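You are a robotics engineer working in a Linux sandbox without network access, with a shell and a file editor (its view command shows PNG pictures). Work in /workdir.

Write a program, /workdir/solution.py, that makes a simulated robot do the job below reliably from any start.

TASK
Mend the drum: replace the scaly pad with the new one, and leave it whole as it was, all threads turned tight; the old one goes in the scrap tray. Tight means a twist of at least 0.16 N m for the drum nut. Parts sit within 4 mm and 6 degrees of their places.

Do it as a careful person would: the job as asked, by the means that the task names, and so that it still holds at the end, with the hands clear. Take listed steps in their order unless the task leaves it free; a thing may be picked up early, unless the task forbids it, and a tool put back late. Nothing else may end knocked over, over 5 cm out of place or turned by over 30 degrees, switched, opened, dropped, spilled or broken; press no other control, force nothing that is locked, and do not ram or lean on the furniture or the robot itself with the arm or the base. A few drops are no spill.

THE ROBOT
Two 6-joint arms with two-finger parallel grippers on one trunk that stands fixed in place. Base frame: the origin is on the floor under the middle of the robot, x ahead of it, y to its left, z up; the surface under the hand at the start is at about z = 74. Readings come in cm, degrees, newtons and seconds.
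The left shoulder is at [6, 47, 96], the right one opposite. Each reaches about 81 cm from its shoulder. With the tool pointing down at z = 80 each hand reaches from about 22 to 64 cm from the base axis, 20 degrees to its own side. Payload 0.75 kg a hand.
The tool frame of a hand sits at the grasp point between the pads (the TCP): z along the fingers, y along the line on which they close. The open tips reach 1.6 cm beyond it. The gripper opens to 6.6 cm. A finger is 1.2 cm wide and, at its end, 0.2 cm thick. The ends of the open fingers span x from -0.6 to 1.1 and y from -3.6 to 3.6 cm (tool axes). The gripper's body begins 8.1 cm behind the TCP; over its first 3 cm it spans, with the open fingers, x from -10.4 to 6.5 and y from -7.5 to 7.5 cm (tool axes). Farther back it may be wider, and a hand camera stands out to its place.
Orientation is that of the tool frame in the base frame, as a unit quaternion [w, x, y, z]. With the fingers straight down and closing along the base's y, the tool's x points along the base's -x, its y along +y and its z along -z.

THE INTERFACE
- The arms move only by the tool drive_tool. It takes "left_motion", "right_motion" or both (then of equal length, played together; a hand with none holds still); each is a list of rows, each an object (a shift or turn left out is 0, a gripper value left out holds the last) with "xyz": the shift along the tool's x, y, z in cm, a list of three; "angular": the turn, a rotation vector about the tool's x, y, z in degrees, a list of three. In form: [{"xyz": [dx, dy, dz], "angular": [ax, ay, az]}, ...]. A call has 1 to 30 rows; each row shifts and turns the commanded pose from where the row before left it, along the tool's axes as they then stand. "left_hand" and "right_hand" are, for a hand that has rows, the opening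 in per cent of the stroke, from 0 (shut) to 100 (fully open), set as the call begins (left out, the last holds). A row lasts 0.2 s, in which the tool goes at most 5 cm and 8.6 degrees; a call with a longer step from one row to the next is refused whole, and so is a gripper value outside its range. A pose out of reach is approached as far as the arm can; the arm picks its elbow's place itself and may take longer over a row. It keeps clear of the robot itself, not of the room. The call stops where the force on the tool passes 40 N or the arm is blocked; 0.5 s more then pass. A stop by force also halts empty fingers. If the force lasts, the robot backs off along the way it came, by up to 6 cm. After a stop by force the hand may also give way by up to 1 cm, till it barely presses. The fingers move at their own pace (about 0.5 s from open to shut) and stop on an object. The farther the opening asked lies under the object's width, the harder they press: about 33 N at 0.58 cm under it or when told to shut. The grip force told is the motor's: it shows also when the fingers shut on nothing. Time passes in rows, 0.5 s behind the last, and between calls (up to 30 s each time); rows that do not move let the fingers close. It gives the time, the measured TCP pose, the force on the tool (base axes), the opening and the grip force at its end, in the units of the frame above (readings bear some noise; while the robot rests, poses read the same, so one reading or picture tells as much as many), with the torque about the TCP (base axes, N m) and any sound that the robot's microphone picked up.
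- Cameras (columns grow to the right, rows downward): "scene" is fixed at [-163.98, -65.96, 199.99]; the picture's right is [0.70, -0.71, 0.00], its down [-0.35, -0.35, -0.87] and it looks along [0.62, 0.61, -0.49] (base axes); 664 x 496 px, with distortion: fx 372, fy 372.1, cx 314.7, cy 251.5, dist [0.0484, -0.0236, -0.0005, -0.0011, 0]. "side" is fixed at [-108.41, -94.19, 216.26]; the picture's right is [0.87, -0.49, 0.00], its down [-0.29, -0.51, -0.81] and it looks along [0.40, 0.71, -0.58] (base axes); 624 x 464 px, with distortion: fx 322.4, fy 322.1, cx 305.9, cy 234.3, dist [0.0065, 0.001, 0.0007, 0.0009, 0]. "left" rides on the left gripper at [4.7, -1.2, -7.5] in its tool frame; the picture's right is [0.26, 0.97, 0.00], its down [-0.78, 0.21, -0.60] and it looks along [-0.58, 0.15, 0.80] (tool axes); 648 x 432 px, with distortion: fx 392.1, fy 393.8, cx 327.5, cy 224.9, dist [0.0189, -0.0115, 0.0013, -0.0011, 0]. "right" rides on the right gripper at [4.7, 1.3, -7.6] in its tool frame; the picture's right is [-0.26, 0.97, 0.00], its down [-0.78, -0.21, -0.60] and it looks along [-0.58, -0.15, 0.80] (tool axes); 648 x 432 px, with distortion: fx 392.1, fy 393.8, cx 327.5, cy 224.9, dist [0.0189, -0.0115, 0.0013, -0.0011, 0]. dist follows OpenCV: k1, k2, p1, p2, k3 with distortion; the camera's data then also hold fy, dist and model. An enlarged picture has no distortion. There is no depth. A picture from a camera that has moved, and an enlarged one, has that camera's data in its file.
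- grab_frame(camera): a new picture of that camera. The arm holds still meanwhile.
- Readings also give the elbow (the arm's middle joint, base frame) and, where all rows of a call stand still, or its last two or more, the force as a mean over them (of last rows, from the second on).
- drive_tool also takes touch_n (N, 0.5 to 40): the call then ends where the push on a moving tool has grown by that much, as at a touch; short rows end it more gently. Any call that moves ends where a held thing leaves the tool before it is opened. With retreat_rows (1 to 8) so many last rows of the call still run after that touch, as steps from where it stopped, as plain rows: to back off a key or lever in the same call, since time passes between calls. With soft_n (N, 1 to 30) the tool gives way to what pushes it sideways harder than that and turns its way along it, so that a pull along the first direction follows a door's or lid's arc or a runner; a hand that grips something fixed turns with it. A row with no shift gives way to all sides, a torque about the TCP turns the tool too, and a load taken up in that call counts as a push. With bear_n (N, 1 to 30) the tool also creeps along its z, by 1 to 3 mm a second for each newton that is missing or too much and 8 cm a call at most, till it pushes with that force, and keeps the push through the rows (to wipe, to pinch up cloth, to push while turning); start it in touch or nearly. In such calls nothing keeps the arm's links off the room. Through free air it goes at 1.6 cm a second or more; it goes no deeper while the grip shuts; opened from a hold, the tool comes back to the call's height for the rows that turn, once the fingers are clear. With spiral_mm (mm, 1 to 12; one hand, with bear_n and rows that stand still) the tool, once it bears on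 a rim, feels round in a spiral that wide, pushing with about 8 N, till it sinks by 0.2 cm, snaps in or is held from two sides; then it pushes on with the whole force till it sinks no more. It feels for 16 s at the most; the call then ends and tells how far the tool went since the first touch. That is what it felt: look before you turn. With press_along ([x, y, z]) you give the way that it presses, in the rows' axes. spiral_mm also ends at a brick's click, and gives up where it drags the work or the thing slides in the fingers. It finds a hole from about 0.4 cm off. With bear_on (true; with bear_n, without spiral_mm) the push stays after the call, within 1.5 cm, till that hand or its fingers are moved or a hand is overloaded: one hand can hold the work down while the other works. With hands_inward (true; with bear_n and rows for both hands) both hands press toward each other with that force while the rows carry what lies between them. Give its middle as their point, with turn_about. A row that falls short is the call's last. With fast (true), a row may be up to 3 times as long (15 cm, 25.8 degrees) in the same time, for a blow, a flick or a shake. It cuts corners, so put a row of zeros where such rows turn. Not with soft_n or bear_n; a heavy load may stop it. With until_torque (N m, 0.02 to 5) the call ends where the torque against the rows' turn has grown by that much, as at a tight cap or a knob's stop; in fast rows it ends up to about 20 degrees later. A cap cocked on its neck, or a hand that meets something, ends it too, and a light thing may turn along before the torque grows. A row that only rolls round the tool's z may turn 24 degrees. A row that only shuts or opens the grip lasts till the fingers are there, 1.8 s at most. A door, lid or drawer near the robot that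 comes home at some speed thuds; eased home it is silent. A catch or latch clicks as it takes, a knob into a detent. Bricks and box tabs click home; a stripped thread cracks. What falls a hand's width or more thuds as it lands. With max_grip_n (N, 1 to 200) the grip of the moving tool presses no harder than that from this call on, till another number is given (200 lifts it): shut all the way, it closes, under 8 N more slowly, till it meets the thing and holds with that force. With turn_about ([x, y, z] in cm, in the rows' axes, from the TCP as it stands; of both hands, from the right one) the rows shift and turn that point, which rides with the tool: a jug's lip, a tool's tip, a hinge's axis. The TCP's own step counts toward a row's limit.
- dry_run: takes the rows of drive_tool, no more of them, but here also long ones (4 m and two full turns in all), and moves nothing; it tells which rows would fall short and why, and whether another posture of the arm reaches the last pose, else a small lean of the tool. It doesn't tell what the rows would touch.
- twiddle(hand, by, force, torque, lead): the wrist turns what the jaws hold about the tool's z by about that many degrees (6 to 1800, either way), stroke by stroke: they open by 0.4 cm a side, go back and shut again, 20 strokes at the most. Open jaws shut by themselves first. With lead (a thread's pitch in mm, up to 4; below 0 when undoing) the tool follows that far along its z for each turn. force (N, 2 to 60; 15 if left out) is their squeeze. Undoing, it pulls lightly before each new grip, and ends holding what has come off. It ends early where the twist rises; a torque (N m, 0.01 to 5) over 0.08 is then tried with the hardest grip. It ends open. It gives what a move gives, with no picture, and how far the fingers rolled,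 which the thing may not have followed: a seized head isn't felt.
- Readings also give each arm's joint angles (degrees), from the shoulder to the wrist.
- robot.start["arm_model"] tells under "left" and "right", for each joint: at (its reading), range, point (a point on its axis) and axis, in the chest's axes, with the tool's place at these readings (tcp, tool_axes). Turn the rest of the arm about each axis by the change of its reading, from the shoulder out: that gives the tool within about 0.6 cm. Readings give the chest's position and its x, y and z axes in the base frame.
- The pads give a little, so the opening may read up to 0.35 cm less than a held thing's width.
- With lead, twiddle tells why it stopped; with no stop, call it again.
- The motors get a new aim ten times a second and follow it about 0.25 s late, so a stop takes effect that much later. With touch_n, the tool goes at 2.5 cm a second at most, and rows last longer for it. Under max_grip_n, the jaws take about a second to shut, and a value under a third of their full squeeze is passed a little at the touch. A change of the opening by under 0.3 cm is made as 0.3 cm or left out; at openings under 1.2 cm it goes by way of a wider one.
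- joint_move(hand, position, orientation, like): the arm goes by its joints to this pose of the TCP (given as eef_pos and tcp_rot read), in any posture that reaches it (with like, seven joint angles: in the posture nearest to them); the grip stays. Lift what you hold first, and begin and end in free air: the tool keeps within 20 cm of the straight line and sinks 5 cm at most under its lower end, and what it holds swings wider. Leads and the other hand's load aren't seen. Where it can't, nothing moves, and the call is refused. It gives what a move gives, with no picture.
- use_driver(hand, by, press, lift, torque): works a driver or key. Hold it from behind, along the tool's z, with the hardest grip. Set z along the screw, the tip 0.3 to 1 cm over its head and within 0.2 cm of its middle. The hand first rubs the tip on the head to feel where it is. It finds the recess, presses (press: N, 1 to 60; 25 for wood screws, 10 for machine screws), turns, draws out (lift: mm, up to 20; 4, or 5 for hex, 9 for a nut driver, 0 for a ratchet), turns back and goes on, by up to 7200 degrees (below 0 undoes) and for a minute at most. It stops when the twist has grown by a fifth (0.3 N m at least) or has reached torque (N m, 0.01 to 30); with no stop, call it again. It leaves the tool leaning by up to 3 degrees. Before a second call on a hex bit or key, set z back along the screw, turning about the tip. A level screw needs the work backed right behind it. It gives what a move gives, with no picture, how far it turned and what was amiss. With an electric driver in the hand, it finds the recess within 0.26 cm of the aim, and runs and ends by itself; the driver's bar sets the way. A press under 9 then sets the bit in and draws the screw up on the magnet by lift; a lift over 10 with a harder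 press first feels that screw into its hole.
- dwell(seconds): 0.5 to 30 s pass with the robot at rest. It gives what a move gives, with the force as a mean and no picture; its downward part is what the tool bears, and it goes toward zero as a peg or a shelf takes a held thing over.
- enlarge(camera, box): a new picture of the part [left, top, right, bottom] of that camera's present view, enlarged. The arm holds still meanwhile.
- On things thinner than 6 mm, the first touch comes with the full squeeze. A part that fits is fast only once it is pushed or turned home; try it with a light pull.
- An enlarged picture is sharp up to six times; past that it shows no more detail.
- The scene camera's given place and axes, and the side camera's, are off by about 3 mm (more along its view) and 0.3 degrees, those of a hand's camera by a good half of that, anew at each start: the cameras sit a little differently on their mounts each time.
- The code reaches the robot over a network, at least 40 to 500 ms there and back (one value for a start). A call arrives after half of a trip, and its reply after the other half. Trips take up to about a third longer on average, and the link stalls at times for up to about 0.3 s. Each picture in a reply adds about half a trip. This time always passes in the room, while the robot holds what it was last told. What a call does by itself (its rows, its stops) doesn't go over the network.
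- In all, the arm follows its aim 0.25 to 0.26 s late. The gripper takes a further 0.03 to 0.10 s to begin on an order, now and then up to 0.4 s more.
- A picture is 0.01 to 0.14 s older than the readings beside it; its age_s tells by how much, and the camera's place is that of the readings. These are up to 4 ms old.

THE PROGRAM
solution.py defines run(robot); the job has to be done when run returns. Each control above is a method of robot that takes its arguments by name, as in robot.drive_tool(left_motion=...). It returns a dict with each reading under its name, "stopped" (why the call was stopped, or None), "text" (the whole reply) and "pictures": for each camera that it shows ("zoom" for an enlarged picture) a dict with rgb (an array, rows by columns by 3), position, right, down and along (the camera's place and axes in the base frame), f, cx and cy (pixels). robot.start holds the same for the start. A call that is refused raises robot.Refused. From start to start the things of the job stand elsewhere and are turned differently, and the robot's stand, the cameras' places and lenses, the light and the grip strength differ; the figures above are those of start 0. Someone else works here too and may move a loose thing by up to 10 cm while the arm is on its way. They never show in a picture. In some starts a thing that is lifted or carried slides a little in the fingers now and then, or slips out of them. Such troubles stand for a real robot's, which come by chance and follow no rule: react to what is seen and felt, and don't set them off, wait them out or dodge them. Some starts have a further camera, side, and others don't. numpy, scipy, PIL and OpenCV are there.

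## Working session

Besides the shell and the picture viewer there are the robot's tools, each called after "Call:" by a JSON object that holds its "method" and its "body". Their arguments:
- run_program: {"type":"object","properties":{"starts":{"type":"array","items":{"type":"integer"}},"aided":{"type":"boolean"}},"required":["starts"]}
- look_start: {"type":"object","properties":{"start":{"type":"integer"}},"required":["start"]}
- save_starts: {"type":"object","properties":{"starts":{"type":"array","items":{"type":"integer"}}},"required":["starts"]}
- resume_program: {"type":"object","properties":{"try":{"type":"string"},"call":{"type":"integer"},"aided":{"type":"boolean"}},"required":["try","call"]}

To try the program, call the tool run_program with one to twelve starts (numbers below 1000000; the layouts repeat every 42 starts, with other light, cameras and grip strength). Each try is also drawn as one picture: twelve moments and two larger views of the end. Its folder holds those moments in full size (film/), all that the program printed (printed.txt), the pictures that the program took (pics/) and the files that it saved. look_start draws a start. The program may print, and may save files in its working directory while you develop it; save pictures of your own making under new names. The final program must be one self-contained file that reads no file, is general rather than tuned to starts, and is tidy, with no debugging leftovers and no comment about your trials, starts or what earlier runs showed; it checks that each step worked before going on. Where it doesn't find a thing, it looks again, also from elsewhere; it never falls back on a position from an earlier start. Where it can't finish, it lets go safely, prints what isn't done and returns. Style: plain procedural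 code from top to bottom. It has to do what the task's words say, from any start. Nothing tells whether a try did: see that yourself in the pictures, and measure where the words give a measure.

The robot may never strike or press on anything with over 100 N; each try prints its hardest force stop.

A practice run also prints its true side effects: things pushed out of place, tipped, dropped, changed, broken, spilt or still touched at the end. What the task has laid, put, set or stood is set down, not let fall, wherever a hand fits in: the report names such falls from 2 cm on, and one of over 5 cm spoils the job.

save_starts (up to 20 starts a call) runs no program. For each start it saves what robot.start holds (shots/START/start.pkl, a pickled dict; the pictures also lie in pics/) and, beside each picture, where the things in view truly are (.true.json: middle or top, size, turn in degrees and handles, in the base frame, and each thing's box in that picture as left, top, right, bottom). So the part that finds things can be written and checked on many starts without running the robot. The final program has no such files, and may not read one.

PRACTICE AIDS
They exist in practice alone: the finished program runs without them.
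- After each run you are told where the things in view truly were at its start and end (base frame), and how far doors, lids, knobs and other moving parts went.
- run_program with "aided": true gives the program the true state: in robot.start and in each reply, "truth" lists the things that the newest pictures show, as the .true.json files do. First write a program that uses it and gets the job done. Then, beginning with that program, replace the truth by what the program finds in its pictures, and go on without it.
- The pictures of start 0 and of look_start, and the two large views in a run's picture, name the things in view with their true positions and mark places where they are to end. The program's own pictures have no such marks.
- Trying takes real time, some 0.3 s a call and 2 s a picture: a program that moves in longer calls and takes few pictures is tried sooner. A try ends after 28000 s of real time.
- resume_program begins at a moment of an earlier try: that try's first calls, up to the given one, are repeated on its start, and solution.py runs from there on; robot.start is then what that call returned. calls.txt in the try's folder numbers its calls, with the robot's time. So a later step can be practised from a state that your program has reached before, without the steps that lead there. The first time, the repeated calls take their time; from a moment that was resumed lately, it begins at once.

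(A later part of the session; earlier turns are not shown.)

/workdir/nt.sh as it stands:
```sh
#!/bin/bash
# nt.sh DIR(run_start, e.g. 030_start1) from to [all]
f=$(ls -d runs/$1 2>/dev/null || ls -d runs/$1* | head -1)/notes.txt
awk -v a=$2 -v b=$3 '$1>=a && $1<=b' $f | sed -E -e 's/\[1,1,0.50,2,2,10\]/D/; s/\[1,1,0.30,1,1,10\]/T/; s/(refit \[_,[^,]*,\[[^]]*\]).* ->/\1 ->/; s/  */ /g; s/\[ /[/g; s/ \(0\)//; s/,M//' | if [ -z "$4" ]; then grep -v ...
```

Call:
{"method": "run_program", "body": {"starts": [88,89,90,91,92,93,94,95,96,97,98,99], "aided": true}}

```text
start 88: the program ran to its end; ended at 973 s after 739 calls; force stops 0; side effects: none; picture: runs/059_start88/film.png
truly, at the start (base frame, cm): new pad middle [39.0, 31.8, 81.2], turned 137.0 degrees; end wheel middle [36.5, 4.0, 90.0], turned -90.0 degrees; drum nut middle [36.5, 4.0, 93.1], turned -90.0 degrees; scaly pad middle [36.5, 4.0, 83.4], turned -90.0 degrees; scrap top [36.0, -22.5, 75.6], turned -90.0 degrees; drum cage middle [36.5, 4.0, 85.5], turned -90.0 degrees; drum kit board middle [32.0, 4.0, 75.5], turned -90.0 degrees; scrap tray middle [36.0, -22.5, 76.9], turned -90.0 degrees
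truly, at the end (base frame, cm): new pad middle [36.4, 3.9, 83.4], turned 139.0 degrees; end wheel middle [36.4, 4.0, 90.0], turned -86.0 degrees; thrust collar middle [36.5, 4.0, 91.9], turned -82.0 degrees; drum nut middle [36.5, 4.0, 93.1], turned 66.0 degrees; axle bush middle [36.5, 4.0, 95.0], turned -91.0 degrees; scaly pad middle [36.2, -23.2, 81.6], turned -86.0 degrees; scrap top [36.0, -22.5, 75.6], turned -90.0 degrees; scrap tray middle [36.0, -22.5, 76.9], turned -90.0 degrees; drum leaflet middle [69.5, -21.0, 87.3], turned -105.0 degrees; drum cage middle [36.5, 4.0, 85.5], turned -93.0 degrees
The drum is mended.
calls 739 clock 972.7 cpu 12

start 89: the program ran to its end; ended at 1015 s after 759 calls; force stops 0; side effects: none; picture: runs/059_start89/film.png
truly, at the start (base frame, cm): new pad middle [37.8, 19.9, 81.2], turned -21.0 degrees; end wheel middle [36.5, -1.0, 90.0], turned -90.0 degrees; scaly pad middle [36.5, -1.0, 83.4], turned -90.0 degrees; scrap top [36.0, -27.5, 75.6], turned -90.0 degrees; drum cage middle [36.5, -1.0, 85.5], turned -90.0 degrees; drum kit board middle [32.0, -1.0, 75.5], turned -90.0 degrees; scrap tray middle [36.0, -27.5, 76.9], turned -90.0 degrees
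truly, at the end (base frame, cm): new pad middle [36.4, -1.0, 83.4], turned -22.0 degrees; end wheel middle [36.5, -1.0, 90.0], turned -89.0 degrees; scaly pad middle [36.2, -27.5, 81.6], turned -88.0 degrees; scrap top [36.0, -27.5, 75.6], turned -90.0 degrees; scrap tray middle [36.0, -27.5, 76.9], turned -90.0 degrees; drum leaflet middle [69.3, -26.5, 87.3], turned -74.0 degrees
The drum is mended.
calls 759 clock 1014.8 cpu 14

start 90: the program ran to its end; ended at 1089 s after 752 calls; force stops 0; side effects: none; picture: runs/059_start90/film.png
truly, at the start (base frame, cm): new pad middle [44.2, 25.9, 81.2], turned 71.0 degrees; end wheel middle [36.5, -1.0, 90.0], turned -90.0 degrees; thrust collar middle [36.5, -1.0, 91.9], turned -90.0 degrees; drum nut middle [36.5, -1.0, 93.1], turned -90.0 degrees; axle bush middle [36.5, -1.0, 95.0], turned -90.0 degrees; scaly pad middle [36.5, -1.0, 83.4], turned -90.0 degrees; scrap top [36.0, -27.5, 75.6], turned -90.0 degrees; drum cage middle [36.5, -1.0, 85.5], turned -90.0 degrees; scrap tray middle [36.0, -27.5, 76.9], turned -90.0 degrees; drum kit board middle [32.0, -1.0, 75.5], turned -90.0 degrees
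truly, at the end (base frame, cm): new pad middle [36.4, -1.0, 83.4], turned 69.0 degrees; end wheel middle [36.6, -1.0, 90.0], turned -90.0 degrees; scaly pad middle [35.9, -27.5, 81.6], turned -91.0 degrees; scrap top [36.0, -27.5, 75.6], turned -90.0 degrees; scrap tray middle [36.0, -27.5, 76.9], turned -90.0 degrees; drum leaflet middle [66.3, -29.7, 87.3], turned -80.0 degrees
The drum is mended.
calls 752 clock 1089.3 cpu 12

start 91: the program ran to its end; ended at 1284 s after 749 calls; force stops 0; side effects: none; picture: runs/059_start91/film.png
truly, at the start (base frame, cm): new pad middle [35.6, 22.2, 81.2], turned 77.0 degrees; end wheel middle [41.5, 4.0, 90.0], turned -90.0 degrees; scaly pad middle [41.5, 4.0, 83.4], turned -90.0 degrees; scrap top [41.0, -22.5, 75.6], turned -90.0 degrees; drum cage middle [41.5, 4.0, 85.5], turned -90.0 degrees; scrap tray middle [41.0, -22.5, 76.9], turned -90.0 degrees; drum kit board middle [37.0, 4.0, 75.5], turned -90.0 degrees
truly, at the end (base frame, cm): new pad middle [41.5, 3.9, 83.4], turned 78.0 degrees; end wheel middle [41.5, 3.9, 90.0], turned -89.0 degrees; thrust collar middle [41.5, 4.1, 91.9], turned -92.0 degrees; drum nut middle [41.5, 4.0, 93.1], turned 22.0 degrees; axle bush middle [41.5, 4.0, 95.0], turned -91.0 degrees; scaly pad middle [41.2, -22.3, 81.6], turned -90.0 degrees; scrap top [41.0, -22.5, 75.6], turned -90.0 degrees; scrap tray middle [41.0, -22.5, 76.9], turned -90.0 degrees; drum cage middle [41.5, 4.0, 85.5], turned -91.0 degrees
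The drum is mended.
calls 749 clock 1284.1 cpu 12

start 92: the program ran to its end; ended at 1121 s after 741 calls; force stops 0; side effects: none; picture: runs/059_start92/film.png
truly, at the start (base frame, cm): new pad middle [47.4, 37.5, 81.2], turned -123.0 degrees; end wheel middle [41.5, 4.0, 90.0], turned -90.0 degrees; drum nut middle [41.5, 4.0, 93.1], turned -90.0 degrees; axle bush middle [41.5, 4.0, 95.0], turned -90.0 degrees; scaly pad middle [41.5, 4.0, 83.4], turned -90.0 degrees; scrap top [41.0, -22.5, 75.6], turned -90.0 degrees; drum cage middle [41.5, 4.0, 85.5], turned -90.0 degrees; drum kit board middle [37.0, 4.0, 75.5], turned -90.0 degrees; scrap tray middle [41.0, -22.5, 76.9], turned -90.0 degrees
truly, at the end (base frame, cm): new pad middle [41.5, 3.9, 83.4], turned -127.0 degrees; end wheel middle [41.6, 4.0, 90.0], turned -81.0 degrees; thrust collar middle [41.5, 4.0, 91.9], turned -88.0 degrees; drum nut middle [41.5, 4.0, 93.1], turned -75.0 degrees; axle bush middle [41.5, 4.0, 95.0], turned -91.0 degrees; scaly pad middle [41.4, -22.5, 81.6], turned -90.0 degrees; scrap top [41.0, -22.5, 75.6], turned -90.0 degrees; scrap tray middle [41.0, -22.5, 76.9], turned -90.0 degrees; drum cage middle [41.5, 4.0, 85.5], turned -93.0 degrees
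The drum is mended.
calls 741 clock 1120.6 cpu 12

start 93: the program ran to its end; ended at 952 s after 743 calls; force stops 0; side effects: none; picture: runs/059_start93/film.png
truly, at the start (base frame, cm): new pad middle [41.8, 25.8, 81.2], turned -63.0 degrees; end wheel middle [36.5, -1.0, 90.0], turned -90.0 degrees; thrust collar middle [36.5, -1.0, 91.9], turned -90.0 degrees; drum nut middle [36.5, -1.0, 93.1], turned -90.0 degrees; axle bush middle [36.5, -1.0, 95.0], turned -90.0 degrees; scaly pad middle [36.5, -1.0, 83.4], turned -90.0 degrees; scrap top [36.0, -27.5, 75.6], turned -90.0 degrees; drum cage middle [36.5, -1.0, 85.5], turned -90.0 degrees; scrap tray middle [36.0, -27.5, 76.9], turned -90.0 degrees; drum kit board middle [32.0, -1.0, 75.5], turned -90.0 degrees; drum leaflet middle [66.3, -26.7, 87.3], turned -90.0 degrees
truly, at the end (base frame, cm): new pad middle [36.4, -1.0, 83.4], turned -66.0 degrees; end wheel middle [36.5, -1.1, 90.0], turned -93.0 degrees; drum nut middle [36.5, -1.0, 93.1], turned -18.0 degrees; scaly pad middle [35.6, -27.3, 81.6], turned -89.0 degrees; scrap top [36.0, -27.5, 75.6], turned -90.0 degrees; scrap tray middle [36.0, -27.5, 76.9], turned -90.0 degrees; drum leaflet middle [66.3, -26.7, 87.3], turned -90.0 degrees
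Mishap: the drum nut slipped out of the fingers
The drum is mended.
calls 743 clock 951.8 cpu 16

start 94: the program ran to its end; ended at 1083 s after 757 calls; force stops 0; side effects: none; picture: runs/059_start94/film.png
truly, at the start (base frame, cm): new pad middle [38.6, 21.9, 81.2], turned 40.0 degrees; end wheel middle [41.5, 4.0, 90.0], turned -90.0 degrees; thrust collar middle [41.5, 4.0, 91.9], turned -90.0 degrees; drum nut middle [41.5, 4.0, 93.1], turned -90.0 degrees; axle bush middle [41.5, 4.0, 95.0], turned -90.0 degrees; scaly pad middle [41.5, 4.0, 83.4], turned -90.0 degrees; scrap top [41.0, -22.5, 75.6], turned -90.0 degrees; drum cage middle [41.5, 4.0, 85.5], turned -90.0 degrees; drum kit board middle [37.0, 4.0, 75.5], turned -90.0 degrees; scrap tray middle [41.0, -22.5, 76.9], turned -90.0 degrees
truly, at the end (base frame, cm): new pad middle [41.5, 3.9, 83.4], turned 35.0 degrees; end wheel middle [41.5, 4.0, 90.0], turned -89.0 degrees; thrust collar middle [41.5, 4.0, 91.9], turned -93.0 degrees; drum nut middle [41.5, 4.0, 93.1], turned -26.0 degrees; axle bush middle [41.5, 4.0, 95.0], turned -91.0 degrees; scaly pad middle [41.7, -22.6, 81.6], turned -89.0 degrees; scrap top [41.0, -22.5, 75.6], turned -90.0 degrees; scrap tray middle [41.0, -22.5, 76.9], turned -90.0 degrees; drum leaflet middle [65.5, -29.4, 87.3], turned -87.0 degrees; drum cage middle [41.5, 4.0, 85.5], turned -92.0 degrees
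The drum is mended.
calls 757 clock 1082.8 cpu 12

start 95: the program ran to its end; ended at 954 s after 761 calls; force stops 0; side effects: none; picture: runs/059_start95/film.png
truly, at the start (base frame, cm): new pad middle [38.8, 20.0, 81.2], turned -168.0 degrees; end wheel middle [36.5, -1.0, 90.0], turned -90.0 degrees; scaly pad middle [36.5, -1.0, 83.4], turned -90.0 degrees; scrap top [36.0, -27.5, 75.6], turned -90.0 degrees; drum cage middle [36.5, -1.0, 85.5], turned -90.0 degrees; drum kit board middle [32.0, -1.0, 75.5], turned -90.0 degrees; scrap tray middle [36.0, -27.5, 76.9], turned -90.0 degrees
truly, at the end (base frame, cm): new pad middle [36.5, -1.0, 83.4], turned -170.0 degrees; end wheel middle [36.6, -1.0, 90.0], turned -93.0 degrees; thrust collar middle [36.6, -1.0, 91.9], turned -48.0 degrees; axle bush middle [36.5, -1.0, 95.0], turned -90.0 degrees; scaly pad middle [35.7, -27.4, 81.6], turned -87.0 degrees; scrap top [36.0, -27.5, 75.6], turned -90.0 degrees; scrap tray middle [36.0, -27.5, 76.9], turned -90.0 degrees; drum leaflet middle [65.4, -27.1, 87.3], turned -84.0 degrees
Mishap: the thrust collar does not come to rest on its seat
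The drum is mended.
calls 761 clock 954.2 cpu 15

start 96: the program ran to its end; ended at 1106 s after 796 calls; force stops 0; side effects: none; picture: runs/059_start96/film.png
truly, at the start (base frame, cm): new pad middle [44.6, 23.4, 81.2], turned 95.0 degrees; end wheel middle [41.5, 4.0, 90.0], turned -90.0 degrees; scaly pad middle [41.5, 4.0, 83.4], turned -90.0 degrees; scrap top [41.0, -22.5, 75.6], turned -90.0 degrees; drum cage middle [41.5, 4.0, 85.5], turned -90.0 degrees; drum kit board middle [37.0, 4.0, 75.5], turned -90.0 degrees; scrap tray middle [41.0, -22.5, 76.9], turned -90.0 degrees
truly, at the end (base frame, cm): new pad middle [41.4, 3.9, 83.4], turned 92.0 degrees; end wheel middle [41.5, 3.8, 90.0], turned -90.0 degrees; drum nut middle [41.5, 3.9, 93.1], turned 32.0 degrees; axle bush middle [41.5, 3.9, 95.0], turned -91.0 degrees; scaly pad middle [41.7, -22.6, 81.6], turned -91.0 degrees; scrap top [41.0, -22.6, 75.6], turned -90.0 degrees; scrap tray middle [41.0, -22.6, 76.9], turned -90.0 degrees
Mishap: the drum nut slipped out of the fingers
Mishap: the drum nut slipped out of the fingers
Mishap: the drum nut slipped out of the fingers
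The drum is mended.
calls 796 clock 1106.3 cpu 13

start 97: the program ran to its end; ended at 960 s after 729 calls; force stops 0; side effects: none; picture: runs/059_start97/film.png
truly, at the start (base frame, cm): new pad middle [42.0, 28.0, 81.2], turned -136.0 degrees; end wheel middle [36.5, -1.0, 90.0], turned -90.0 degrees; scaly pad middle [36.5, -1.0, 83.4], turned -90.0 degrees; scrap top [36.0, -27.5, 75.6], turned -90.0 degrees; drum cage middle [36.5, -1.0, 85.5], turned -90.0 degrees; drum kit board middle [32.0, -1.0, 75.5], turned -90.0 degrees; scrap tray middle [36.0, -27.5, 76.9], turned -90.0 degrees
truly, at the end (base frame, cm): new pad middle [36.4, -1.0, 83.4], turned -140.0 degrees; end wheel middle [36.5, -0.9, 90.0], turned -99.0 degrees; drum nut middle [36.5, -1.0, 93.1], turned -1.0 degrees; scaly pad middle [36.4, -27.4, 81.6], turned -92.0 degrees; scrap top [36.0, -27.5, 75.6], turned -90.0 degrees; scrap tray middle [36.0, -27.5, 76.9], turned -90.0 degrees; drum leaflet middle [63.0, -30.2, 87.3], turned -95.0 degrees
The drum is mended.
calls 729 clock 959.6 cpu 11

start 98: the program ran to its end; ended at 998 s after 801 calls; force stops 0; side effects: none; picture: runs/059_start98/film.png
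truly, at the start (base frame, cm): new pad middle [44.4, 28.6, 81.2], turned -110.0 degrees; end wheel middle [36.5, 4.0, 90.0], turned -90.0 degrees; thrust collar middle [36.5, 4.0, 91.9], turned -90.0 degrees; drum nut middle [36.5, 4.0, 93.1], turned -90.0 degrees; axle bush middle [36.5, 4.0, 95.0], turned -90.0 degrees; scaly pad middle [36.5, 4.0, 83.4], turned -90.0 degrees; scrap top [36.0, -22.5, 75.6], turned -90.0 degrees; drum cage middle [36.5, 4.0, 85.5], turned -90.0 degrees; drum kit board middle [32.0, 4.0, 75.5], turned -90.0 degrees; scrap tray middle [36.0, -22.5, 76.9], turned -90.0 degrees
truly, at the end (base frame, cm): new pad middle [36.5, 3.9, 83.4], turned -113.0 degrees; end wheel middle [36.5, 4.0, 90.0], turned -87.0 degrees; thrust collar middle [36.5, 4.0, 91.9], turned -81.0 degrees; drum nut middle [36.5, 4.0, 93.1], turned -73.0 degrees; axle bush middle [36.5, 4.0, 95.0], turned -90.0 degrees; scaly pad middle [36.2, -23.2, 81.6], turned -88.0 degrees; scrap top [36.0, -22.5, 75.6], turned -90.0 degrees; scrap tray middle [36.0, -22.5, 76.9], turned -90.0 degrees; drum leaflet middle [63.6, -19.9, 87.3], turned -98.0 degrees; drum cage middle [36.5, 4.0, 85.5], turned -92.0 degrees
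Mishap: the drum nut slipped out of the fingers
The drum is mended.
calls 801 clock 997.7 cpu 16

start 99: the program ran to its end; ended at 1259 s after 1003 calls; force stops 0; side effects: none; picture: runs/059_start99/film.png
truly, at the start (base frame, cm): new pad middle [36.2, 29.2, 81.2], turned -141.0 degrees; end wheel middle [36.5, -6.0, 90.0], turned -90.0 degrees; thrust collar middle [36.5, -6.0, 91.9], turned -90.0 degrees; drum nut middle [36.5, -6.0, 93.1], turned -90.0 degrees; axle bush middle [36.5, -6.0, 95.0], turned -90.0 degrees; scaly pad middle [36.5, -6.0, 83.4], turned -90.0 degrees; scrap top [36.0, -32.5, 75.6], turned -90.0 degrees; drum cage middle [36.5, -6.0, 85.5], turned -90.0 degrees; drum kit board middle [32.0, -6.0, 75.5], turned -90.0 degrees; scrap tray middle [36.0, -32.5, 76.9], turned -90.0 degrees
truly, at the end (base frame, cm): new pad middle [36.5, -6.1, 83.4], turned 179.0 degrees; end wheel middle [36.5, -6.0, 90.0], turned -93.0 degrees; thrust collar middle [36.5, -6.0, 91.9], turned -105.0 degrees; drum nut middle [36.5, -6.0, 93.1], turned -143.0 degrees; scaly pad middle [35.8, -32.1, 81.6], turned -91.0 degrees; scrap top [36.0, -32.5, 75.6], turned -90.0 degrees; scrap tray middle [36.0, -32.5, 76.9], turned -90.0 degrees; drum leaflet middle [62.3, -35.5, 87.3], turned -84.0 degrees; drum cage middle [36.5, -6.0, 85.5], turned -92.0 degrees
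Mishap: the thrust collar slipped out of the fingers
Mishap: the new pad catches on the cage
Mishap: the new pad came loose in the fingers
Mishap: the drum nut slipped out of the fingers
The drum is mended.
calls 1003 clock 1259.3 cpu 25
```

```bash
cd /workdir; cat ev.py; python3 ev.py 059
```

```text
"""events: things that jump while not held; parts that move in the hand"""
import sys,glob
from lib import *
for d in sorted(sum([glob.glob('runs/'+a+'*') for a in sys.argv[1:]],[])):
    L=readlog(d); st=L[0][3]
    if 'arm_model' not in st or st['clock']>0: continue
    A={h:new_arm(h,st) for h in('left','right')}; last={}; k0=0
    for n,name,k,r in L:
        for h,a in (r.get('arms') or {}).items(): A[h].offset=a['offset']
        if 'left_eef_pos' not in r or n<25: continue
        link.now=r; H={h:pose(A[h])+(r[h+'_opening'],r[h+'_grip_force']) for h in A}; W=r['where']
        for t in r.get('truth') or []:
            if 'centre' not in t: continue
            c=np.array(t['centre']); nm=t['name']
            h=min(H,key=lambda h:np.linalg.norm(H[h][0]-c)); p,rot,o,f=H[h]; dist=np.linalg.norm(p-c); e=rot.T@(c-p); pad='pad' in nm
            held=f>(.25 if pad else 10) and .5<o<3.1 and dist<(10 if pad else 2.9) and nm not in('drum cage','scrap tray','drum kit board') and abs(e[1])<(9 if pad else .8)
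            if held and not pad: held=abs(o-PARTS[nm].width)<.3
            if held and pad: held=any('pad' in w for w in W)
            if nm in last and k0<12:
                n0,c0,held0,dist0,e0,o0,t0=last[nm]; msg=None
                if not held and not held0 and np.linalg.norm(c-c0)>1.2 and (n-n0<3 or abs(c[2]-c0[2])<.3): msg=('JUMP',nm,n0,'->',n,c0,c,'tilt',t['tilt'],'tcp dist %.1f -> %.1f'%(dist0,np.linalg.norm(p-c0)),W[-2:])
                if held0 and not held and n-n0<3 and o<o0-.3: msg=('DROP',nm,n,c0,c,'tilt',t['tilt'],W[-3:],r['stopped'])
                if held and held0 and n-n0<3 and 'roll' not in W and np.linalg.norm(e-e0)>(1.2 if pad else .25+.02*np.linalg.norm(c-c0)): msg=('SLIDE',nm,n,np.round(e-e0,2),'tilt',t0,t['tilt'],W[-3:])
                if msg: print(d[5:],*msg); k0+=1
            last[nm]=(n,c,held,dist,e,o,t['tilt'])
        if r['stopped'] and 'left the tool' in r['stopped']: print(d[5:],'LEFT',n,W[-3:])
059_start88 JUMP plate electrode 216 -> 216 [34.2 36.5 39.2] [34.2 28.5 39.2] tilt 2 tcp dist 40.5 -> 40.5 ['set_down', 'travel']
059_start88 JUMP plate electrode 216 -> 217 [34.2 28.5 39.2] [34.2 36.5 39.2] tilt 2 tcp dist 43.7 -> 43.6 ['set_down', 'dive']
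059_start88 JUMP plate electrode 217 -> 217 [34.2 36.5 39.2] [34.2 28.5 39.2] tilt 2 tcp dist 40.3 -> 40.3 ['set_down', 'dive']
059_start88 JUMP plate electrode 217 -> 218 [34.2 28.5 39.2] [34.2 36.5 39.2] tilt 2 tcp dist 43.6 -> 43.4 ['set_down', 'dive']
059_start88 JUMP plate electrode 218 -> 218 [34.2 36.5 39.2] [34.2 28.5 39.2] tilt 2 tcp dist 40.1 -> 40.1 ['set_down', 'dive']
059_start88 JUMP plate electrode 218 -> 219 [34.2 28.5 39.2] [34.2 36.5 39.2] tilt 2 tcp dist 43.4 -> 43.2 ['set_down', 'dive']
059_start88 JUMP plate electrode 219 -> 219 [34.2 36.5 39.2] [34.2 28.5 39.2] tilt 2 tcp dist 39.9 -> 39.9 ['set_down', 'dive']
059_start88 JUMP plate electrode 219 -> 220 [34.2 28.5 39.2] [34.2 36.5 39.2] tilt 2 tcp dist 43.2 -> 43.1 ['set_down', 'dive']
059_start88 JUMP plate electrode 220 -> 220 [34.2 36.5 39.2] [34.2 28.5 39.2] tilt 2 tcp dist 39.7 -> 39.7 ['set_down', 'dive']
059_start88 JUMP plate electrode 220 -> 221 [34.2 28.5 39.2] [34.2 36.5 39.2] tilt 2 tcp dist 43.1 -> 42.9 ['set_down', 'dive']
059_start88 JUMP plate electrode 221 -> 221 [34.2 36.5 39.2] [34.2 28.5 39.2] tilt 2 tcp dist 39.6 -> 39.6 ['set_down', 'dive']
059_start88 JUMP plate electrode 221 -> 222 [34.2 28.5 39.2] [34.2 36.5 39.2] tilt 2 tcp dist 42.9 -> 42.8 ['set_down', 'dive']
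059_start89 JUMP new pad 324 -> 325 [37.8 19.9 81.2] [37.8 21.4 81.2] tilt 0 tcp dist 21.6 -> 10.7 ['pinch_pad', 'travel']
059_start89 JUMP new pad 325 -> 326 [37.8 21.4 81.2] [37.6 25.9 81.2] tilt 0 tcp dist 10.4 -> 9.7 ['pinch_pad', 'settle']
059_start90 SLIDE new pad 360 [0.28 0.78 0.93] tilt 7 3 ['slip_on', 'slide', 'settle']
059_start91 JUMP end wheel 182 -> 183 [41.6  4.  90. ] [41.6  4.1 91.2] tilt 0 tcp dist 5.2 -> 6.4 ['slide', 'travel']
059_start91 JUMP drum cage 182 -> 183 [41.5  4.  85.5] [41.5  4.1 86.7] tilt 0 tcp dist 9.7 -> 10.9 ['slide', 'travel']
059_start91 JUMP end wheel 183 -> 185 [41.6  4.1 91.2] [41.6  4.  90. ] tilt 0 tcp dist 5.2 -> 6.7 ['slide', 'travel']
059_start91 JUMP drum cage 183 -> 185 [41.5  4.1 86.7] [41.5  4.  85.5] tilt 0 tcp dist 9.7 -> 11.2 ['slide', 'travel']
059_start93 DROP drum nut 174 [ 36.  -60.2  99.9] [ 36.2 -60.4  74.8] tilt 0 ['park', 'set_down', 'travel'] stopped in row 8 (right hand): the held thing left the tool; the commanded pose is now the measured one
059_start93 LEFT 174 ['park', 'set_down', 'travel']
059_start93 JUMP drum nut 481 -> 482 [ 37.1 -46.   74.7] [ 40.8 -49.2  74.8] tilt 3 tcp dist 27.1 -> 5.5 ['pick_up', 'travel']
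059_start93 JUMP drum nut 482 -> 484 [ 40.8 -49.2  74.8] [ 43.6 -51.6  74.7] tilt 0 tcp dist 8.1 -> 28.0 ['hunt', 'travel']
059_start95 SLIDE new pad 340 [0.24 0.78 0.91] tilt 6 3 ['slip_on', 'slide', 'settle']
059_start95 JUMP thrust collar 366 -> 406 [ 38.2 -45.5  74.5] [ 33.5 -48.9  74.5] tilt 0 tcp dist 14.3 -> 3.0 ['hover', 'travel']
059_start96 DROP drum nut 155 [41.5  4.  93.9] [41.5  3.7 93.9] tilt 1 ['park', 'unscrew', 'roll'] stopped in row 7 (left hand): the held thing left the tool; the commanded pose is now the measured one
059_start96 LEFT 155 ['park', 'unscrew', 'roll']
059_start96 DROP drum nut 184 [41.5  3.9 93.9] [41.5  3.4 94. ] tilt 2 ['park', 'unscrew', 'roll'] stopped in row 5 (left hand): the held thing left the tool; the commanded pose is now the measured one
059_start96 LEFT 184 ['park', 'unscrew', 'roll']
059_start96 DROP drum nut 209 [41.5  3.9 93.9] [41.5  3.6 93.9] tilt 1 ['park', 'unscrew', 'roll'] stopped in row 7 (left hand): the held thing left the tool; the commanded pose is now the measured one
059_start96 LEFT 209 ['park', 'unscrew', 'roll']
059_start97 JUMP drum nut 190 -> 191 [ 54.4 -59.5  99.6] [ 54.3 -59.4  79.1] tilt 1 tcp dist 1.7 -> 19.3 ['set_down', 'travel']
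059_start97 JUMP drum nut 191 -> 193 [ 54.3 -59.4  79.1] [ 54.7 -59.7  76.4] tilt 1 tcp dist 1.7 -> 2.0 ['set_down', 'travel']
059_start97 JUMP thrust collar 225 -> 226 [ 31.4 -61.1  99.8] [ 32.1 -61.5  79. ] tilt 0 tcp dist 1.7 -> 19.5 ['set_down', 'travel']
059_start97 JUMP thrust collar 226 -> 228 [ 32.1 -61.5  79. ] [ 32.1 -61.4  75.8] tilt 0 tcp dist 1.7 -> 2.2 ['set_down', 'travel']
059_start97 JUMP thrust collar 445 -> 446 [ 31.3 -60.9  74.5] [ 31.4 -61.   78.7] tilt 1 tcp dist 1.6 -> 5.6 ['pick_up', 'travel']
059_start97 JUMP thrust collar 446 -> 448 [ 31.4 -61.   78.7] [ 31.2 -61.  100.4] tilt 1 tcp dist 1.7 -> 23.1 ['thread_on', 'travel']
059_start97 JUMP drum nut 484 -> 485 [ 54.4 -60.   74.7] [ 54.  -59.9  78.4] tilt 2 tcp dist 1.4 -> 4.8 ['pick_up', 'travel']
059_start97 JUMP drum nut 485 -> 487 [ 54.  -59.9  78.4] [ 53.7 -59.6 101.2] tilt 2 tcp dist 1.4 -> 23.7 ['thread_on', 'travel']
059_start98 DROP drum nut 568 [ 35.3  61.8 100.7] [35.4 44.  74.7] tilt 0 ['put_on', 'thread_on', 'travel'] stopped in row 8 (left hand): the held thing left the tool; the commanded pose is now the measured one
059_start98 LEFT 568 ['put_on', 'thread_on', 'travel']
059_start98 SLIDE drum nut 590 [ 0.12 -0.39  0.3 ] tilt 1 3 ['put_back', 'pick_up', 'travel']
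059_start99 DROP thrust collar 216 [ 30.8 -66.4  99.6] [ 31.  -66.9  74.5] tilt 0 ['park', 'set_down', 'travel'] stopped in row 7 (right hand): the held thing left the tool; the commanded pose is now the measured one
059_start99 LEFT 216 ['park', 'set_down', 'travel']
059_start99 LEFT 381 ['raise_pad', 'slide', 'settle']
059_start99 JUMP new pad 382 -> 383 [37.2 -6.1 93.2] [38.6 -4.8 91.4] tilt 24 tcp dist 9.2 -> 9.9 ['slide', 'travel']
059_start99 JUMP drum nut 615 -> 617 [ 51.4 -64.2  75.2] [ 47.8 -63.7  75.4] tilt 90 tcp dist 4.7 -> 5.4 ['thread_on', 'travel']
059_start99 LEFT 617 ['put_on', 'thread_on', 'travel']
059_start99 SLIDE drum nut 653 [ 0.37 -0.22  0.25] tilt 89 68 ['pick_up', 'rescue', 'travel']
059_start99 SLIDE drum nut 655 [-0.47  0.35 -0.1 ] tilt 67 21 ['pick_up', 'rescue', 'travel']
```

```bash
cd /workdir && ./nt.sh 059_start91 160 192 all | cut -c1-200; echo; ./nt.sh 059_start95 400 470 all | cut -c1-200
```

```text
 160 306.5 roll [left,300.91] -> True (1) j5 149 twist 0.06 load 0.4 [41.45 4.15 95.91]
 164 313.3 settle [left,[41.29 4.35 94.9 ],0.12,0.20,6] -> True (4) miss [0.02 -0.08 -0.01] [-0.2 0.4 0.1]
 165 315.1 grip [left,0] -> 2.74 (1) 32.90
 166 318.7 roll [left,-300,0.12] -> True (1) j5 -150 twist -0.01 load -0.3 [41.26 4.22 95.43]
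 167 320.6 grip [left,4.38] -> 4.35 (1) 0.00
 168 323.1 roll [left,150.97] -> True (1) j5 -1 twist 0.06 load -0.8 [41.2 4.27 95.4 ]
 169 324.7 travel [left,[41.29 4.35 98.6 ],1.50] -> True (1) miss [-0.01 0.23 -0.73] [1.1 0.3 -1. ]
 169 324.7 > nut_rise [left]
 170 325.8 travel [left,[41.29 4.58 100.44],3.00] -> True (1) miss [-0. -0.04 -0.24] [-0.4 -0.3 -0.1]
 171 327.3 travel [left,[38.25 7.12 100.44],3.00] -> True (1) miss [0.08 -0.05 0.45] [0.1 0.1 0. ]
 172 327.3 locate [_,end wheel,[41.29 4.35 88.6 ],2,D,_] -> <[41.43 4.26 88.66] t[0.1 0.1] seen 0.83 sup 0.93> end wheel [41.6, 4.0, 90.0] t0
 172 327.3 nut_rise -> 0.69 (3) 
 172 327.3 unscrew -> None (74) 
 172 327.3 > hover [left,drum nut,[41.29 4.35 93.2 ]]
 173 329.9 travel [left,[41.32 4.32 96.77],1.50] -> True (1) miss [-0.08 -0.17 -0.03] [-0.4 0.2 0.3]
 173 329.9 settle [left,[41.32 4.32 96.77],0.20,0.50,3] -> True miss [-0.08 -0.17 -0.03] [-0.4 0.2 0.3]
 173 329.9 hover -> None (1) 
 173 329.9 > pinch [left,drum nut,[41.29 4.35 93.2 ],M]
 181 343.2 settle [left,[41.32 4.32 95.27],0.08,0.12,8] -> True (8) miss [0.02 0.04 -0.12] [0. -0.1 0.3]
 182 345.1 grip [left,0] -> 2.83 (1) 33.00
 182 345.1 pinch -> None (9) 
 182 345.1 > lift_off [left]
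 182 345.1 > slide [left,[41.3 4.34 96.36]]
 183 346.8 travel [left,[41.3 4.34 96.36],0.70] -> True (1) miss [-0.04 0.1 -0.01] [0.4 0.1 -0. ]
 183 346.8 settle [left,[41.3 4.34 96.36],0.15,0.50,2] -> True miss [-0.04 0.1 -0.01] [0.4 0.1 -0. ]
 183 346.8 slide -> True (1) 
 184 346.8 refit [_,drum nut,[41.24 4.48 94.39] -> <[41.38 4.36 94.18] t[0.4 -0.5] seen 0.71 sup 0.82> drum nut [41.6, 4.0, 95.5] t1
 184 346.8 see_held [left,_] -> None [0.22 0.03 2.16] [-10.3 0.2]
 184 346.8 locate [_,end wheel,[41.29 4.35 88.6 ],1.50,D,_] -> <[41.18 4.54 88.16] t[0.4 -0.3] seen 0.49 sup 0.94> end wheel [41.6, 4.0, 90.0] t0
 184 346.8 > slide [left,[41.3 4.34 98.57]]
 185 349.1 travel [left,[41.3 4.34 97.46],0.70] -> True (1) miss [0.03 -0.06 0.43] [-0.5 -0.3 -0. ]
 185 349.1 settle [left,[41.3 4.34 97.46],0.15,0.50,2] -> True miss [0.03 -0.06 0.43] [-0.5 -0.3 -0. ]
 186 350.4 travel [left,[41.3 4.34 98.57],0.70] -> True (1) miss [0.05 0.01 0.23] [-0.3 -0.4 0. ]
 186 350.4 settle [left,[41.3 4.34 98.57],0.15,0.50,2] -> True miss [0.05 0.01 0.23] [-0.3 -0.4 0. ]
 186 350.4 slide -> True (2) 
 187 351.6 travel [left,[41.15 4.46 101.27],3.00] -> True (1) miss [0.14 0.03 -0.15] [0.2 0.2 0.4]
 188 351.6 refit [_,drum nut,[41.43 4.39 98.95] -> <[41.41 4.41 98.97] t[0.3 -0.3] seen 0.70 sup 0.84> drum nut [41.5, 4.1, 99.9] t1
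 188 351.6 see_held [left,_] -> None [0.25 0.03 2.14] [-10.4 0.2]
 188 351.6 lift_off -> None (6) 
 188 351.6 > set_down [left]
 189 357.3 travel [left,[36.14 62.29 102. ],3.00] -> True (1) miss [0.22 -0.22 -1.16] [-2.3 0.3 -0.1]
 190 359.8 travel [left,[36.14 62.29 80.15],3.00] -> True (1) miss [0.1 -0.01 0.34] [-0.3 0. -0.3]
 191 359.8 refit [_,drum nut,[36.35 62.37 78.34] -> <[36.35 62.37 78.33] t[0.1 0.4] seen 0.70 sup 0.82> drum nut [37.3, 61.9, 79.3] t1
 191 359.8 see_held [left,_] -> None [0.25 0.03 2.15] [-10.5 0.2]
 192 362.4 travel [left,[36.13 62.29 77.36],1.00] -> True (1) miss [-0.07 0.04 0.05] [0.2 -0.3 -0.2]

 400 537.9 travel [right,[36.9 -0.82 100.64],3.00] -> True (1) miss [-0.1 -0.17 -0.29] [-0.3 0.4 -0. ]
 401 537.9 locate [_,end wheel,[36.9 -0.82 88.64],2.50,D,_] -> <[36.84 -0.9 88.65] t[-0. 0.3] seen 0.65 sup 0.90> end wheel [36.5, -1.0, 90.0] t0
 401 537.9 see_on_axle -> <[36.84 -0.9 88.65] t[-0. 0.3] seen 0.65 sup 0.90> (3) 
 401 537.9 put_back -> None (37) 
 401 537.9 > put_back [right,thrust collar]
 401 537.9 > pick_up [right,thrust collar]
 402 539.0 travel [right,[36.8 -0.99 102. ],3.00] -> True (1) miss [0.06 0.03 0.3 ] [0.4 -0.5 -0. ]
 403 542.6 travel [right,[36.9 -45.35 102. ],3.00] -> True (1) miss [-0.11 -0.07 -0. ] [1.1 0.1 0.1]
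 404 544.8 travel [right,[36.9 -45.35 79.99],3.00] -> True (1) miss [-0.21 0.1 -0.05] [0.1 0.8 0.2]
 405 544.8 locate [_,thrust collar,[38.84 -45.36 73.98],3] -> <[38.84 -45.41 73.89] t[-0.9 0.3] seen 1.00 sup 0.77> thrust collar [37.9, -45.7, 74.5] t0
 405 544.8 > hover [right,thrust collar,[38.84 -45.41 73.89]]
 406 546.1 travel [right,[38.87 -45.41 77.37],1.50] -> True (1) miss [0.36 -0.11 -0.05] [-0.1 -0.3 -0. ]
 407 547.3 settle [right,[38.87 -45.41 77.37],0.20,0.50,3] -> True (1) miss [-0.06 -0.02 0.05] [0.3 -0.3 -0.5]
 407 547.3 hover -> None (2) 
 408 547.3 refit [_,thrust collar,[38.84 -45.41 73.89] -> None thrust collar [33.5, -48.9, 74.5] t0
 409 548.2 travel [right,[38.81 -45.43 79.9 ],3.00] -> True (1) miss [0.29 0.05 0.28] [0.1 -0.4 0.1]
 410 549.0 travel [right,[36.9 -45.4 79.9],3.00] -> True (1) miss [-0.21 -0.02 0.04] [-0.2 0.4 0.4]
 411 549.0 locate [_,thrust collar,[38.84 -45.41 73.89],3] -> None thrust collar [33.5, -48.9, 74.5] t0
 411 549.0 > hunt [right,thrust collar]
 412 551.4 travel [right,[36.69 -45.42 102. ],3.00] -> True (1) miss [-0.36 0.31 -0.13] [0.1 -0.3 0.6]
 413 552.5 travel [right,[32.27 -42.72 105.73],3.00] -> True (1) miss [0.39 -0.31 -0.31] [-0.1 0.3 -0.6]
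 414 552.5 > examine [right,thrust collar,[46.16 -35.23 75.4 ]]
 415 554.0 travel [right,[33.76 -35.61 105.05],3.00] -> True (1) miss [-0.29 -0.05 0.21] [-0.3 0.3 -0.1]
 418 556.3 travel [right,[35.78 -28.43 105.05],3.00] -> True (1) miss [0.24 0.3 -0.23] [-0.2 0.2 0.5]
 421 559.4 travel [right,[36.22 -42.65 105.05],3.00] -> True (1) miss [-0.26 -0.07 0.06] [0.5 -0.4 -0.7]
 423 559.4 examine -> None (9) 
 423 559.4 > examine [right,thrust collar,[33.84 -48.65 75.4 ]]
 424 562.0 travel [right,[22.04 -44.82 105.05],3.00] -> True (1) miss [0.19 -0.27 0.08] [0.1 -0.8 0.5]
 427 564.3 travel [right,[26.57 -38.65 103.92],3.00] -> True (1) miss [-0. 0.13 -0.25] [-0.2 0.7 0.1]
 430 567.4 travel [right,[21.92 -52.38 103.89],3.00] -> True (1) miss [-0.3 0.32 0.06] [0.4 -0.6 -0.5]
 432 567.4 examine -> <[34. -48.62 74. ] t[-0.8 1.3] seen 1.00 sup 0.88> (9) 
 432 567.4 hunt -> <[34. -48.62 74. ] t[-0.8 1.3] seen 1.00 sup 0.88> (21) 
 433 570.3 travel [right,[32.08 -48.4 80.01],3.00] -> True (1) miss [-0.1 -0.27 -0.14] [-0. 0.8 0.7]
 434 570.3 locate [_,thrust collar,[34. -48.62 74. ],3] -> <[34.19 -48.83 73.9 ] t[-1. 0.2] seen 1.00 sup 0.77> thrust collar [33.5, -48.9, 74.5] t0
 434 570.3 > hover [right,thrust collar,[34.19 -48.83 73.9 ]]
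 435 572.0 travel [right,[34.23 -48.85 77.38],1.50] -> True (1) miss [0.15 -0.01 0.16] [-0.1 -0. -0.3]
 435 572.0 settle [right,[34.23 -48.85 77.38],0.20,0.50,3] -> True miss [0.15 -0.01 0.16] [-0.1 -0. -0.3]
 435 572.0 hover -> None (1) 
 436 572.0 refit [_,thrust collar,[34.19 -48.83 73.9 ] -> <[34.12 -48.88 73.98] t[-1.1 1. ] seen 1.00 sup 0.81> thrust collar [33.5, -48.9, 74.5] t0
 436 572.0 > pinch [right,thrust collar,[34.19 -48.83 73.9 ],M]
 440 577.0 settle [right,[34.23 -48.85 75.88],0.08,0.12,8] -> True (4) miss [-0.08 -0. -0.02] [0.2 0.2 0.1]
 441 578.4 grip [right,0] -> 2.02 (1) 33.20
 441 578.4 pinch -> None (5) 
 442 580.0 travel [right,[34.2 -48.82 79.85],1.00] -> True (1) miss [0.3 0.12 0.29] [0.1 -0.5 0. ]
 443 580.0 refit [_,thrust collar,[34.51 -48.71 78.19] -> <[34.51 -48.74 78.2 ] t[-0.4 -0.1] seen 0.66 sup 0.65> thrust collar [33.9, -48.8, 78.8] t1
 443 580.0 see_held [right,_] -> None [0.3 -0.03 1.92] [-8.8 -0.4]
 443 580.0 pick_up -> None (42) 
 443 580.0 > put_on [right,91.40]
 443 580.0 > thread_on [right]
 444 582.4 travel [right,[34.5 -48.7 102. ],3.00] -> True (1) miss [-0.02 -0.15 -0.2 ] [0.1 -0.1 0.5]
 445 586.6 travel [right,[36.8 -0.85 101.09],3.00] -> True (1) miss [0.1 0.18 -0.89] [-1.5 0.4 -0.1]
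 446 586.6 refit [_,thrust collar,[36.92 -0.74 98.26] -> <[36.92 -0.75 98.27] t[0.5 1.5] seen 0.65 sup 0.85> thrust collar [36.5, -1.0, 98.8] t3
 446 586.6 see_held [right,_] -> None [0.31 -0.03 1.91] [-8.9 -0.4]
 446 586.6 locate [_,end wheel,[36.84 -0.87 88.65],1.50,D,_] -> <[36.86 -0.89 88.7 ] t[-0. 0.3] seen 0.58 sup 0.78> end wheel [36.5, -1.0, 90.0] t0
 447 587.9 travel [right,[36.83 -0.83 98.63],1.00] -> True (1) miss [0.09 -0.21 -0.39] [-0.6 0.5 -0.2]
 451 592.2 settle [right,[36.83 -0.83 98.03],0.05,0.20,8] -> True (4) miss [-0.02 0. -0.06] [0. 0.1 0.1]
 460 601.0 dive [right,0.94] -> True (9) [36.9 -0.74 96.84] load -0.7
 460 601.0 thread_on -> None (17) 
 463 604.4 settle [right,[36.83 -0.83 96.84],0.07,0.40,3] -> True (3) miss [0.04 0. 0.11] [-0.2 0. 0.1]
 463 604.4 > slide [right,[36.83 -0.83 93.93]]
 464 605.4 travel [right,[36.83 -0.83 95.94],0.70] -> True (1) miss [0.01 0.02 0.05] [0. -0. 0.1]
 464 605.4 settle [right,[36.83 -0.83 95.94],0.15,0.50,2] -> True miss [0.01 0.02 0.05] [0. -0. 0.1]
 465 606.4 travel [right,[36.83 -0.83 94.94],0.70] -> True (1) miss [0.07 0.13 0.3 ] [0.5 -0.3 -0.2]
 465 606.4 settle [right,[36.83 -0.83 94.94],0.15,0.50,2] -> True miss [0.07 0.13 0.3 ] [0.5 -0.3 -0.2]
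 466 607.5 travel [right,[36.83 -0.83 93.93],0.70] -> True (1) miss [-0.05 -0.07 -0.01] [0.2 -0.1 0. ]
 466 607.5 settle [right,[36.83 -0.83 93.93],0.15,0.50,2] -> True miss [-0.05 -0.07 -0.01] [0.2 -0.1 0. ]
 466 607.5 slide -> True (3) 
```

```bash
cd /workdir && ./nt.sh 059_start99 325 392 all | cut -c1-200
```

```text
 331 445.4 dive [right,2.50] -> False (10) [39.72 -36.29 87.93] load 2.8
 334 448.3 ease [right] -> None (3) [39.74 -36.21 87.97] load -0.3
 335 449.7 grip [right,3.30] -> 3.33 (1) 0.00
 336 451.4 travel [right,[39.49 -36.71 93.29],1.00] -> True (1) miss [0.14 0.08 -0.01] [-0.2 0.1 0.1]
 337 452.6 travel [right,[38.74 -37.6 99.6 ],3.00] -> True (1) miss [-0.03 -0.01 0.03] [-0.2 -0.3 -0. ]
 337 452.6 stand_pad -> None (19) 
 337 452.6 > see_pad [right,scaly pad]
 338 453.4 travel [right,[38.7 -37.61 102. ],3.00] -> True (1) miss [-0.04 -0.02 -0.05] [0.4 -0. -0.3]
 339 455.2 travel [right,[25.59 -34.54 112.79],3.00] -> True (1) miss [0.16 0.2 -0.17] [-0.6 0.2 0.6]
 340 455.2 locate_pad [_,scaly pad] -> <[36.11 -32.17 75.51] t[0.1 -0. ] seen 1.00 sup 0.92> scaly pad [35.8, -32.1, 81.6] t0
 340 455.2 see_pad -> None (3) 
 340 455.2 > find_tray [right]
 341 456.4 travel [right,[26.47 -33.38 108.91],3.00] -> True (1) miss [-0.06 0. 0.06] [0.1 0.2 0.2]
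 343 457.7 travel [right,[26.42 -38.31 108.91],3.00] -> True (1) miss [-0.17 -0.25 0.21] [0.2 -0.7 -0.5]
 344 457.7 find_tray -> None (4) 
 344 457.7 scrap_pad -> None (50) 
 345 459.2 travel [right,[36.08 -36.07 110. ],3.00] -> True (1) miss [0.07 0.13 -0.33] [-0.2 0.9 -0.1]
 345 459.2 > fit_pad [left]
 345 459.2 > see_pad [left,new pad]
 346 460.6 travel [left,[26.5 31.67 112.29],3.00] -> True (1) miss [-0.53 -0.02 0.32] [-0.1 -0.6 0.2]
 347 460.6 locate_pad [_,new pad] -> <[36.48 29.11 75.15] t[-0.1 -0. ] seen 1.00 sup 0.98> new pad [36.2, 29.2, 81.2] t0
 347 460.6 see_pad -> None (2) 
 347 460.6 > pinch_pad [left,new pad,True]
 348 462.9 travel [left,[40.51 32.34 102. ],3.00] -> True (1) miss [-0.13 -0.01 -0.67] [0.3 0.9 -0.5]
 349 464.2 travel [left,[40.51 32.34 90.41],3.00] -> True (1) miss [0.28 -0.02 0.04] [-0.2 0.2 0.5]
 350 465.2 settle [left,[40.51 32.34 90.01],0.20,0.50,3] -> True (1) miss [0.13 -0.06 0.17] [-0.2 -0.3 -0.1]
 352 466.5 travel [left,[40.51 32.34 87.71],1.00] -> True (1) miss [-0.15 -0.01 0.08] [-0. 0. -0.1]
 353 467.5 settle [left,[40.51 32.34 87.41],0.10,0.15,6] -> True (1) miss [-0.07 0.01 -0.04] [-0. 0.3 0.2]
 354 469.5 grip [left,0,9] -> 1.82 (1) 5.50
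 354 469.5 pinch_pad -> True (7) 
 354 469.5 > raise_pad [left]
 355 471.7 travel [left,[40.52 32.34 94.36],1.00] -> True (1) miss [0.01 -0.05 0.29] [-0.2 -0.2 0.1]
 356 474.7 travel [left,[40.52 32.34 112.36],1.50] -> True (1) miss [-0.21 -0.01 0.09] [0.2 -0.2 -0.4]
 356 474.7 raise_pad -> None (2) 
 356 474.7 > slip_on [left]
 357 479.2 travel [left,[40.82 -2.83 112.37],2.00] -> True (1) miss [0.16 -0.35 -1.02] [1.2 0.4 -0.3]
 358 481.3 travel [left,[40.82 -2.83 101.17],1.50] -> True (1) miss [-0.01 0.03 -0.36] [0.2 0.3 0.3]
 359 482.3 settle [left,[40.82 -2.83 100.17],0.10,0.30,8] -> True (1) miss [0.04 0.02 0.3 ] [-0.2 0.1 0.5]
 368 491.1 dive [left,2.00] -> False (9) [41.44 -2.64 99.1 ] load 2.8
 372 494.9 ease [left] -> None (4) [41.33 -2.63 99.12] load -0.3
 373 496.8 grip [left,1.60,3] -> 1.63 (1) 0.50
 373 496.8 > slide [left,[40.82 -2.83 90.07]]
 374 498.5 travel [left,[40.82 -2.83 97.87],0.70] -> True (1) miss [0.27 0.44 1.06] [-0.7 -0.7 0.2]
 376 501.5 settle [left,[40.82 -2.83 97.87],0.15,0.50,2] -> False (2) miss [0.69 0.25 0.69] [-1.1 -0.7 0.8]
 376 501.5 slide -> False (3) 
 376 501.5 x slip_on Trouble('the new pad catches on the cage')
 376 501.5 x fit_pad Trouble('the new pad catches on the cage')
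 376 501.5 > free_hand [left]
 376 501.5 > raise_pad [left]
 376 501.5 > slide [left,[41.51 -2.59 101.56]]
 377 502.6 travel [left,[41.51 -2.59 99.56],0.70] -> True (1) miss [-0.39 -0.11 -0.81] [1. 0.5 -0.4]
 379 505.4 settle [left,[41.51 -2.59 99.56],0.15,0.50,2] -> False (2) miss [-0.85 -0.38 -0.51] [0.6 0.7 -1.2]
 380 507.1 travel [left,[41.51 -2.59 100.56],0.70] -> True (1) miss [-0.74 -0.24 -1.02] [0.8 1. -0.3]
 381 507.1 !! ['stopped in row 3 (left hand): the held thing left the tool; the commanded pose is now the measured one']
 381 508.9 x settle Trouble('the new pad came loose in the fingers')
 381 508.9 x slide Trouble('the new pad came loose in the fingers')
 381 508.9 x raise_pad Trouble('the new pad came loose in the fingers')
 381 508.9 x free_hand Trouble('the new pad came loose in the fingers')
 381 508.9 > free_hand [left]
 381 508.9 > raise_pad [left]
 381 508.9 > slide [left,[41.17 -2.79 102.9 ]]
 382 510.7 travel [left,[41.17 -2.79 100.9 ],0.70] -> True (1) miss [0.04 -0.03 -0.06] [0.1 0.1 0. ]
 382 510.7 settle [left,[41.17 -2.79 100.9 ],0.15,0.50,2] -> True miss [0.04 -0.03 -0.06] [0.1 0.1 0. ]
 383 511.6 travel [left,[41.17 -2.79 101.9 ],0.70] -> True (1) miss [-0.02 0.06 -0.3 ] [0.1 0.1 0. ]
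 383 511.6 settle [left,[41.17 -2.79 101.9 ],0.15,0.50,2] -> True miss [-0.02 0.06 -0.3 ] [0.1 0.1 0. ]
 384 512.6 travel [left,[41.17 -2.79 102.9 ],0.70] -> True (1) miss [-0.04 -0.06 0.1 ] [0. 0.2 -0.2]
 384 512.6 settle [left,[41.17 -2.79 102.9 ],0.15,0.50,2] -> True miss [-0.04 -0.06 0.1 ] [0. 0.2 -0.2]
 384 512.6 slide -> True (3) 
 385 515.2 travel [left,[41.17 -2.79 112.36],1.00] -> True (1) miss [0. 0.11 0.11] [-0.3 -0.4 0.3]
 386 516.0 travel [left,[41.17 -2.79 112.36],1.50] -> True (1) miss [-0.14 -0.12 -0. ] [0.2 -0.2 -0.4]
 386 516.0 raise_pad -> None (5) 
 386 516.0 > stand_pad [left]
 387 520.2 travel [left,[40.51 32.4 112.36],2.00] -> True (1) miss [-0.15 0.26 0.22] [-0.9 0.1 -0. ]
 388 523.0 travel [left,[40.51 32.4 91.95],2.00] -> True (1) miss [-0.1 0.02 -0.3 ] [-0.4 0.6 -0. ]
 389 524.8 settle [left,[40.51 32.4 88.65],0.30,0.40,4] -> True (1) miss [0. 0.02 0.33] [1. 0.6 0.5]
```

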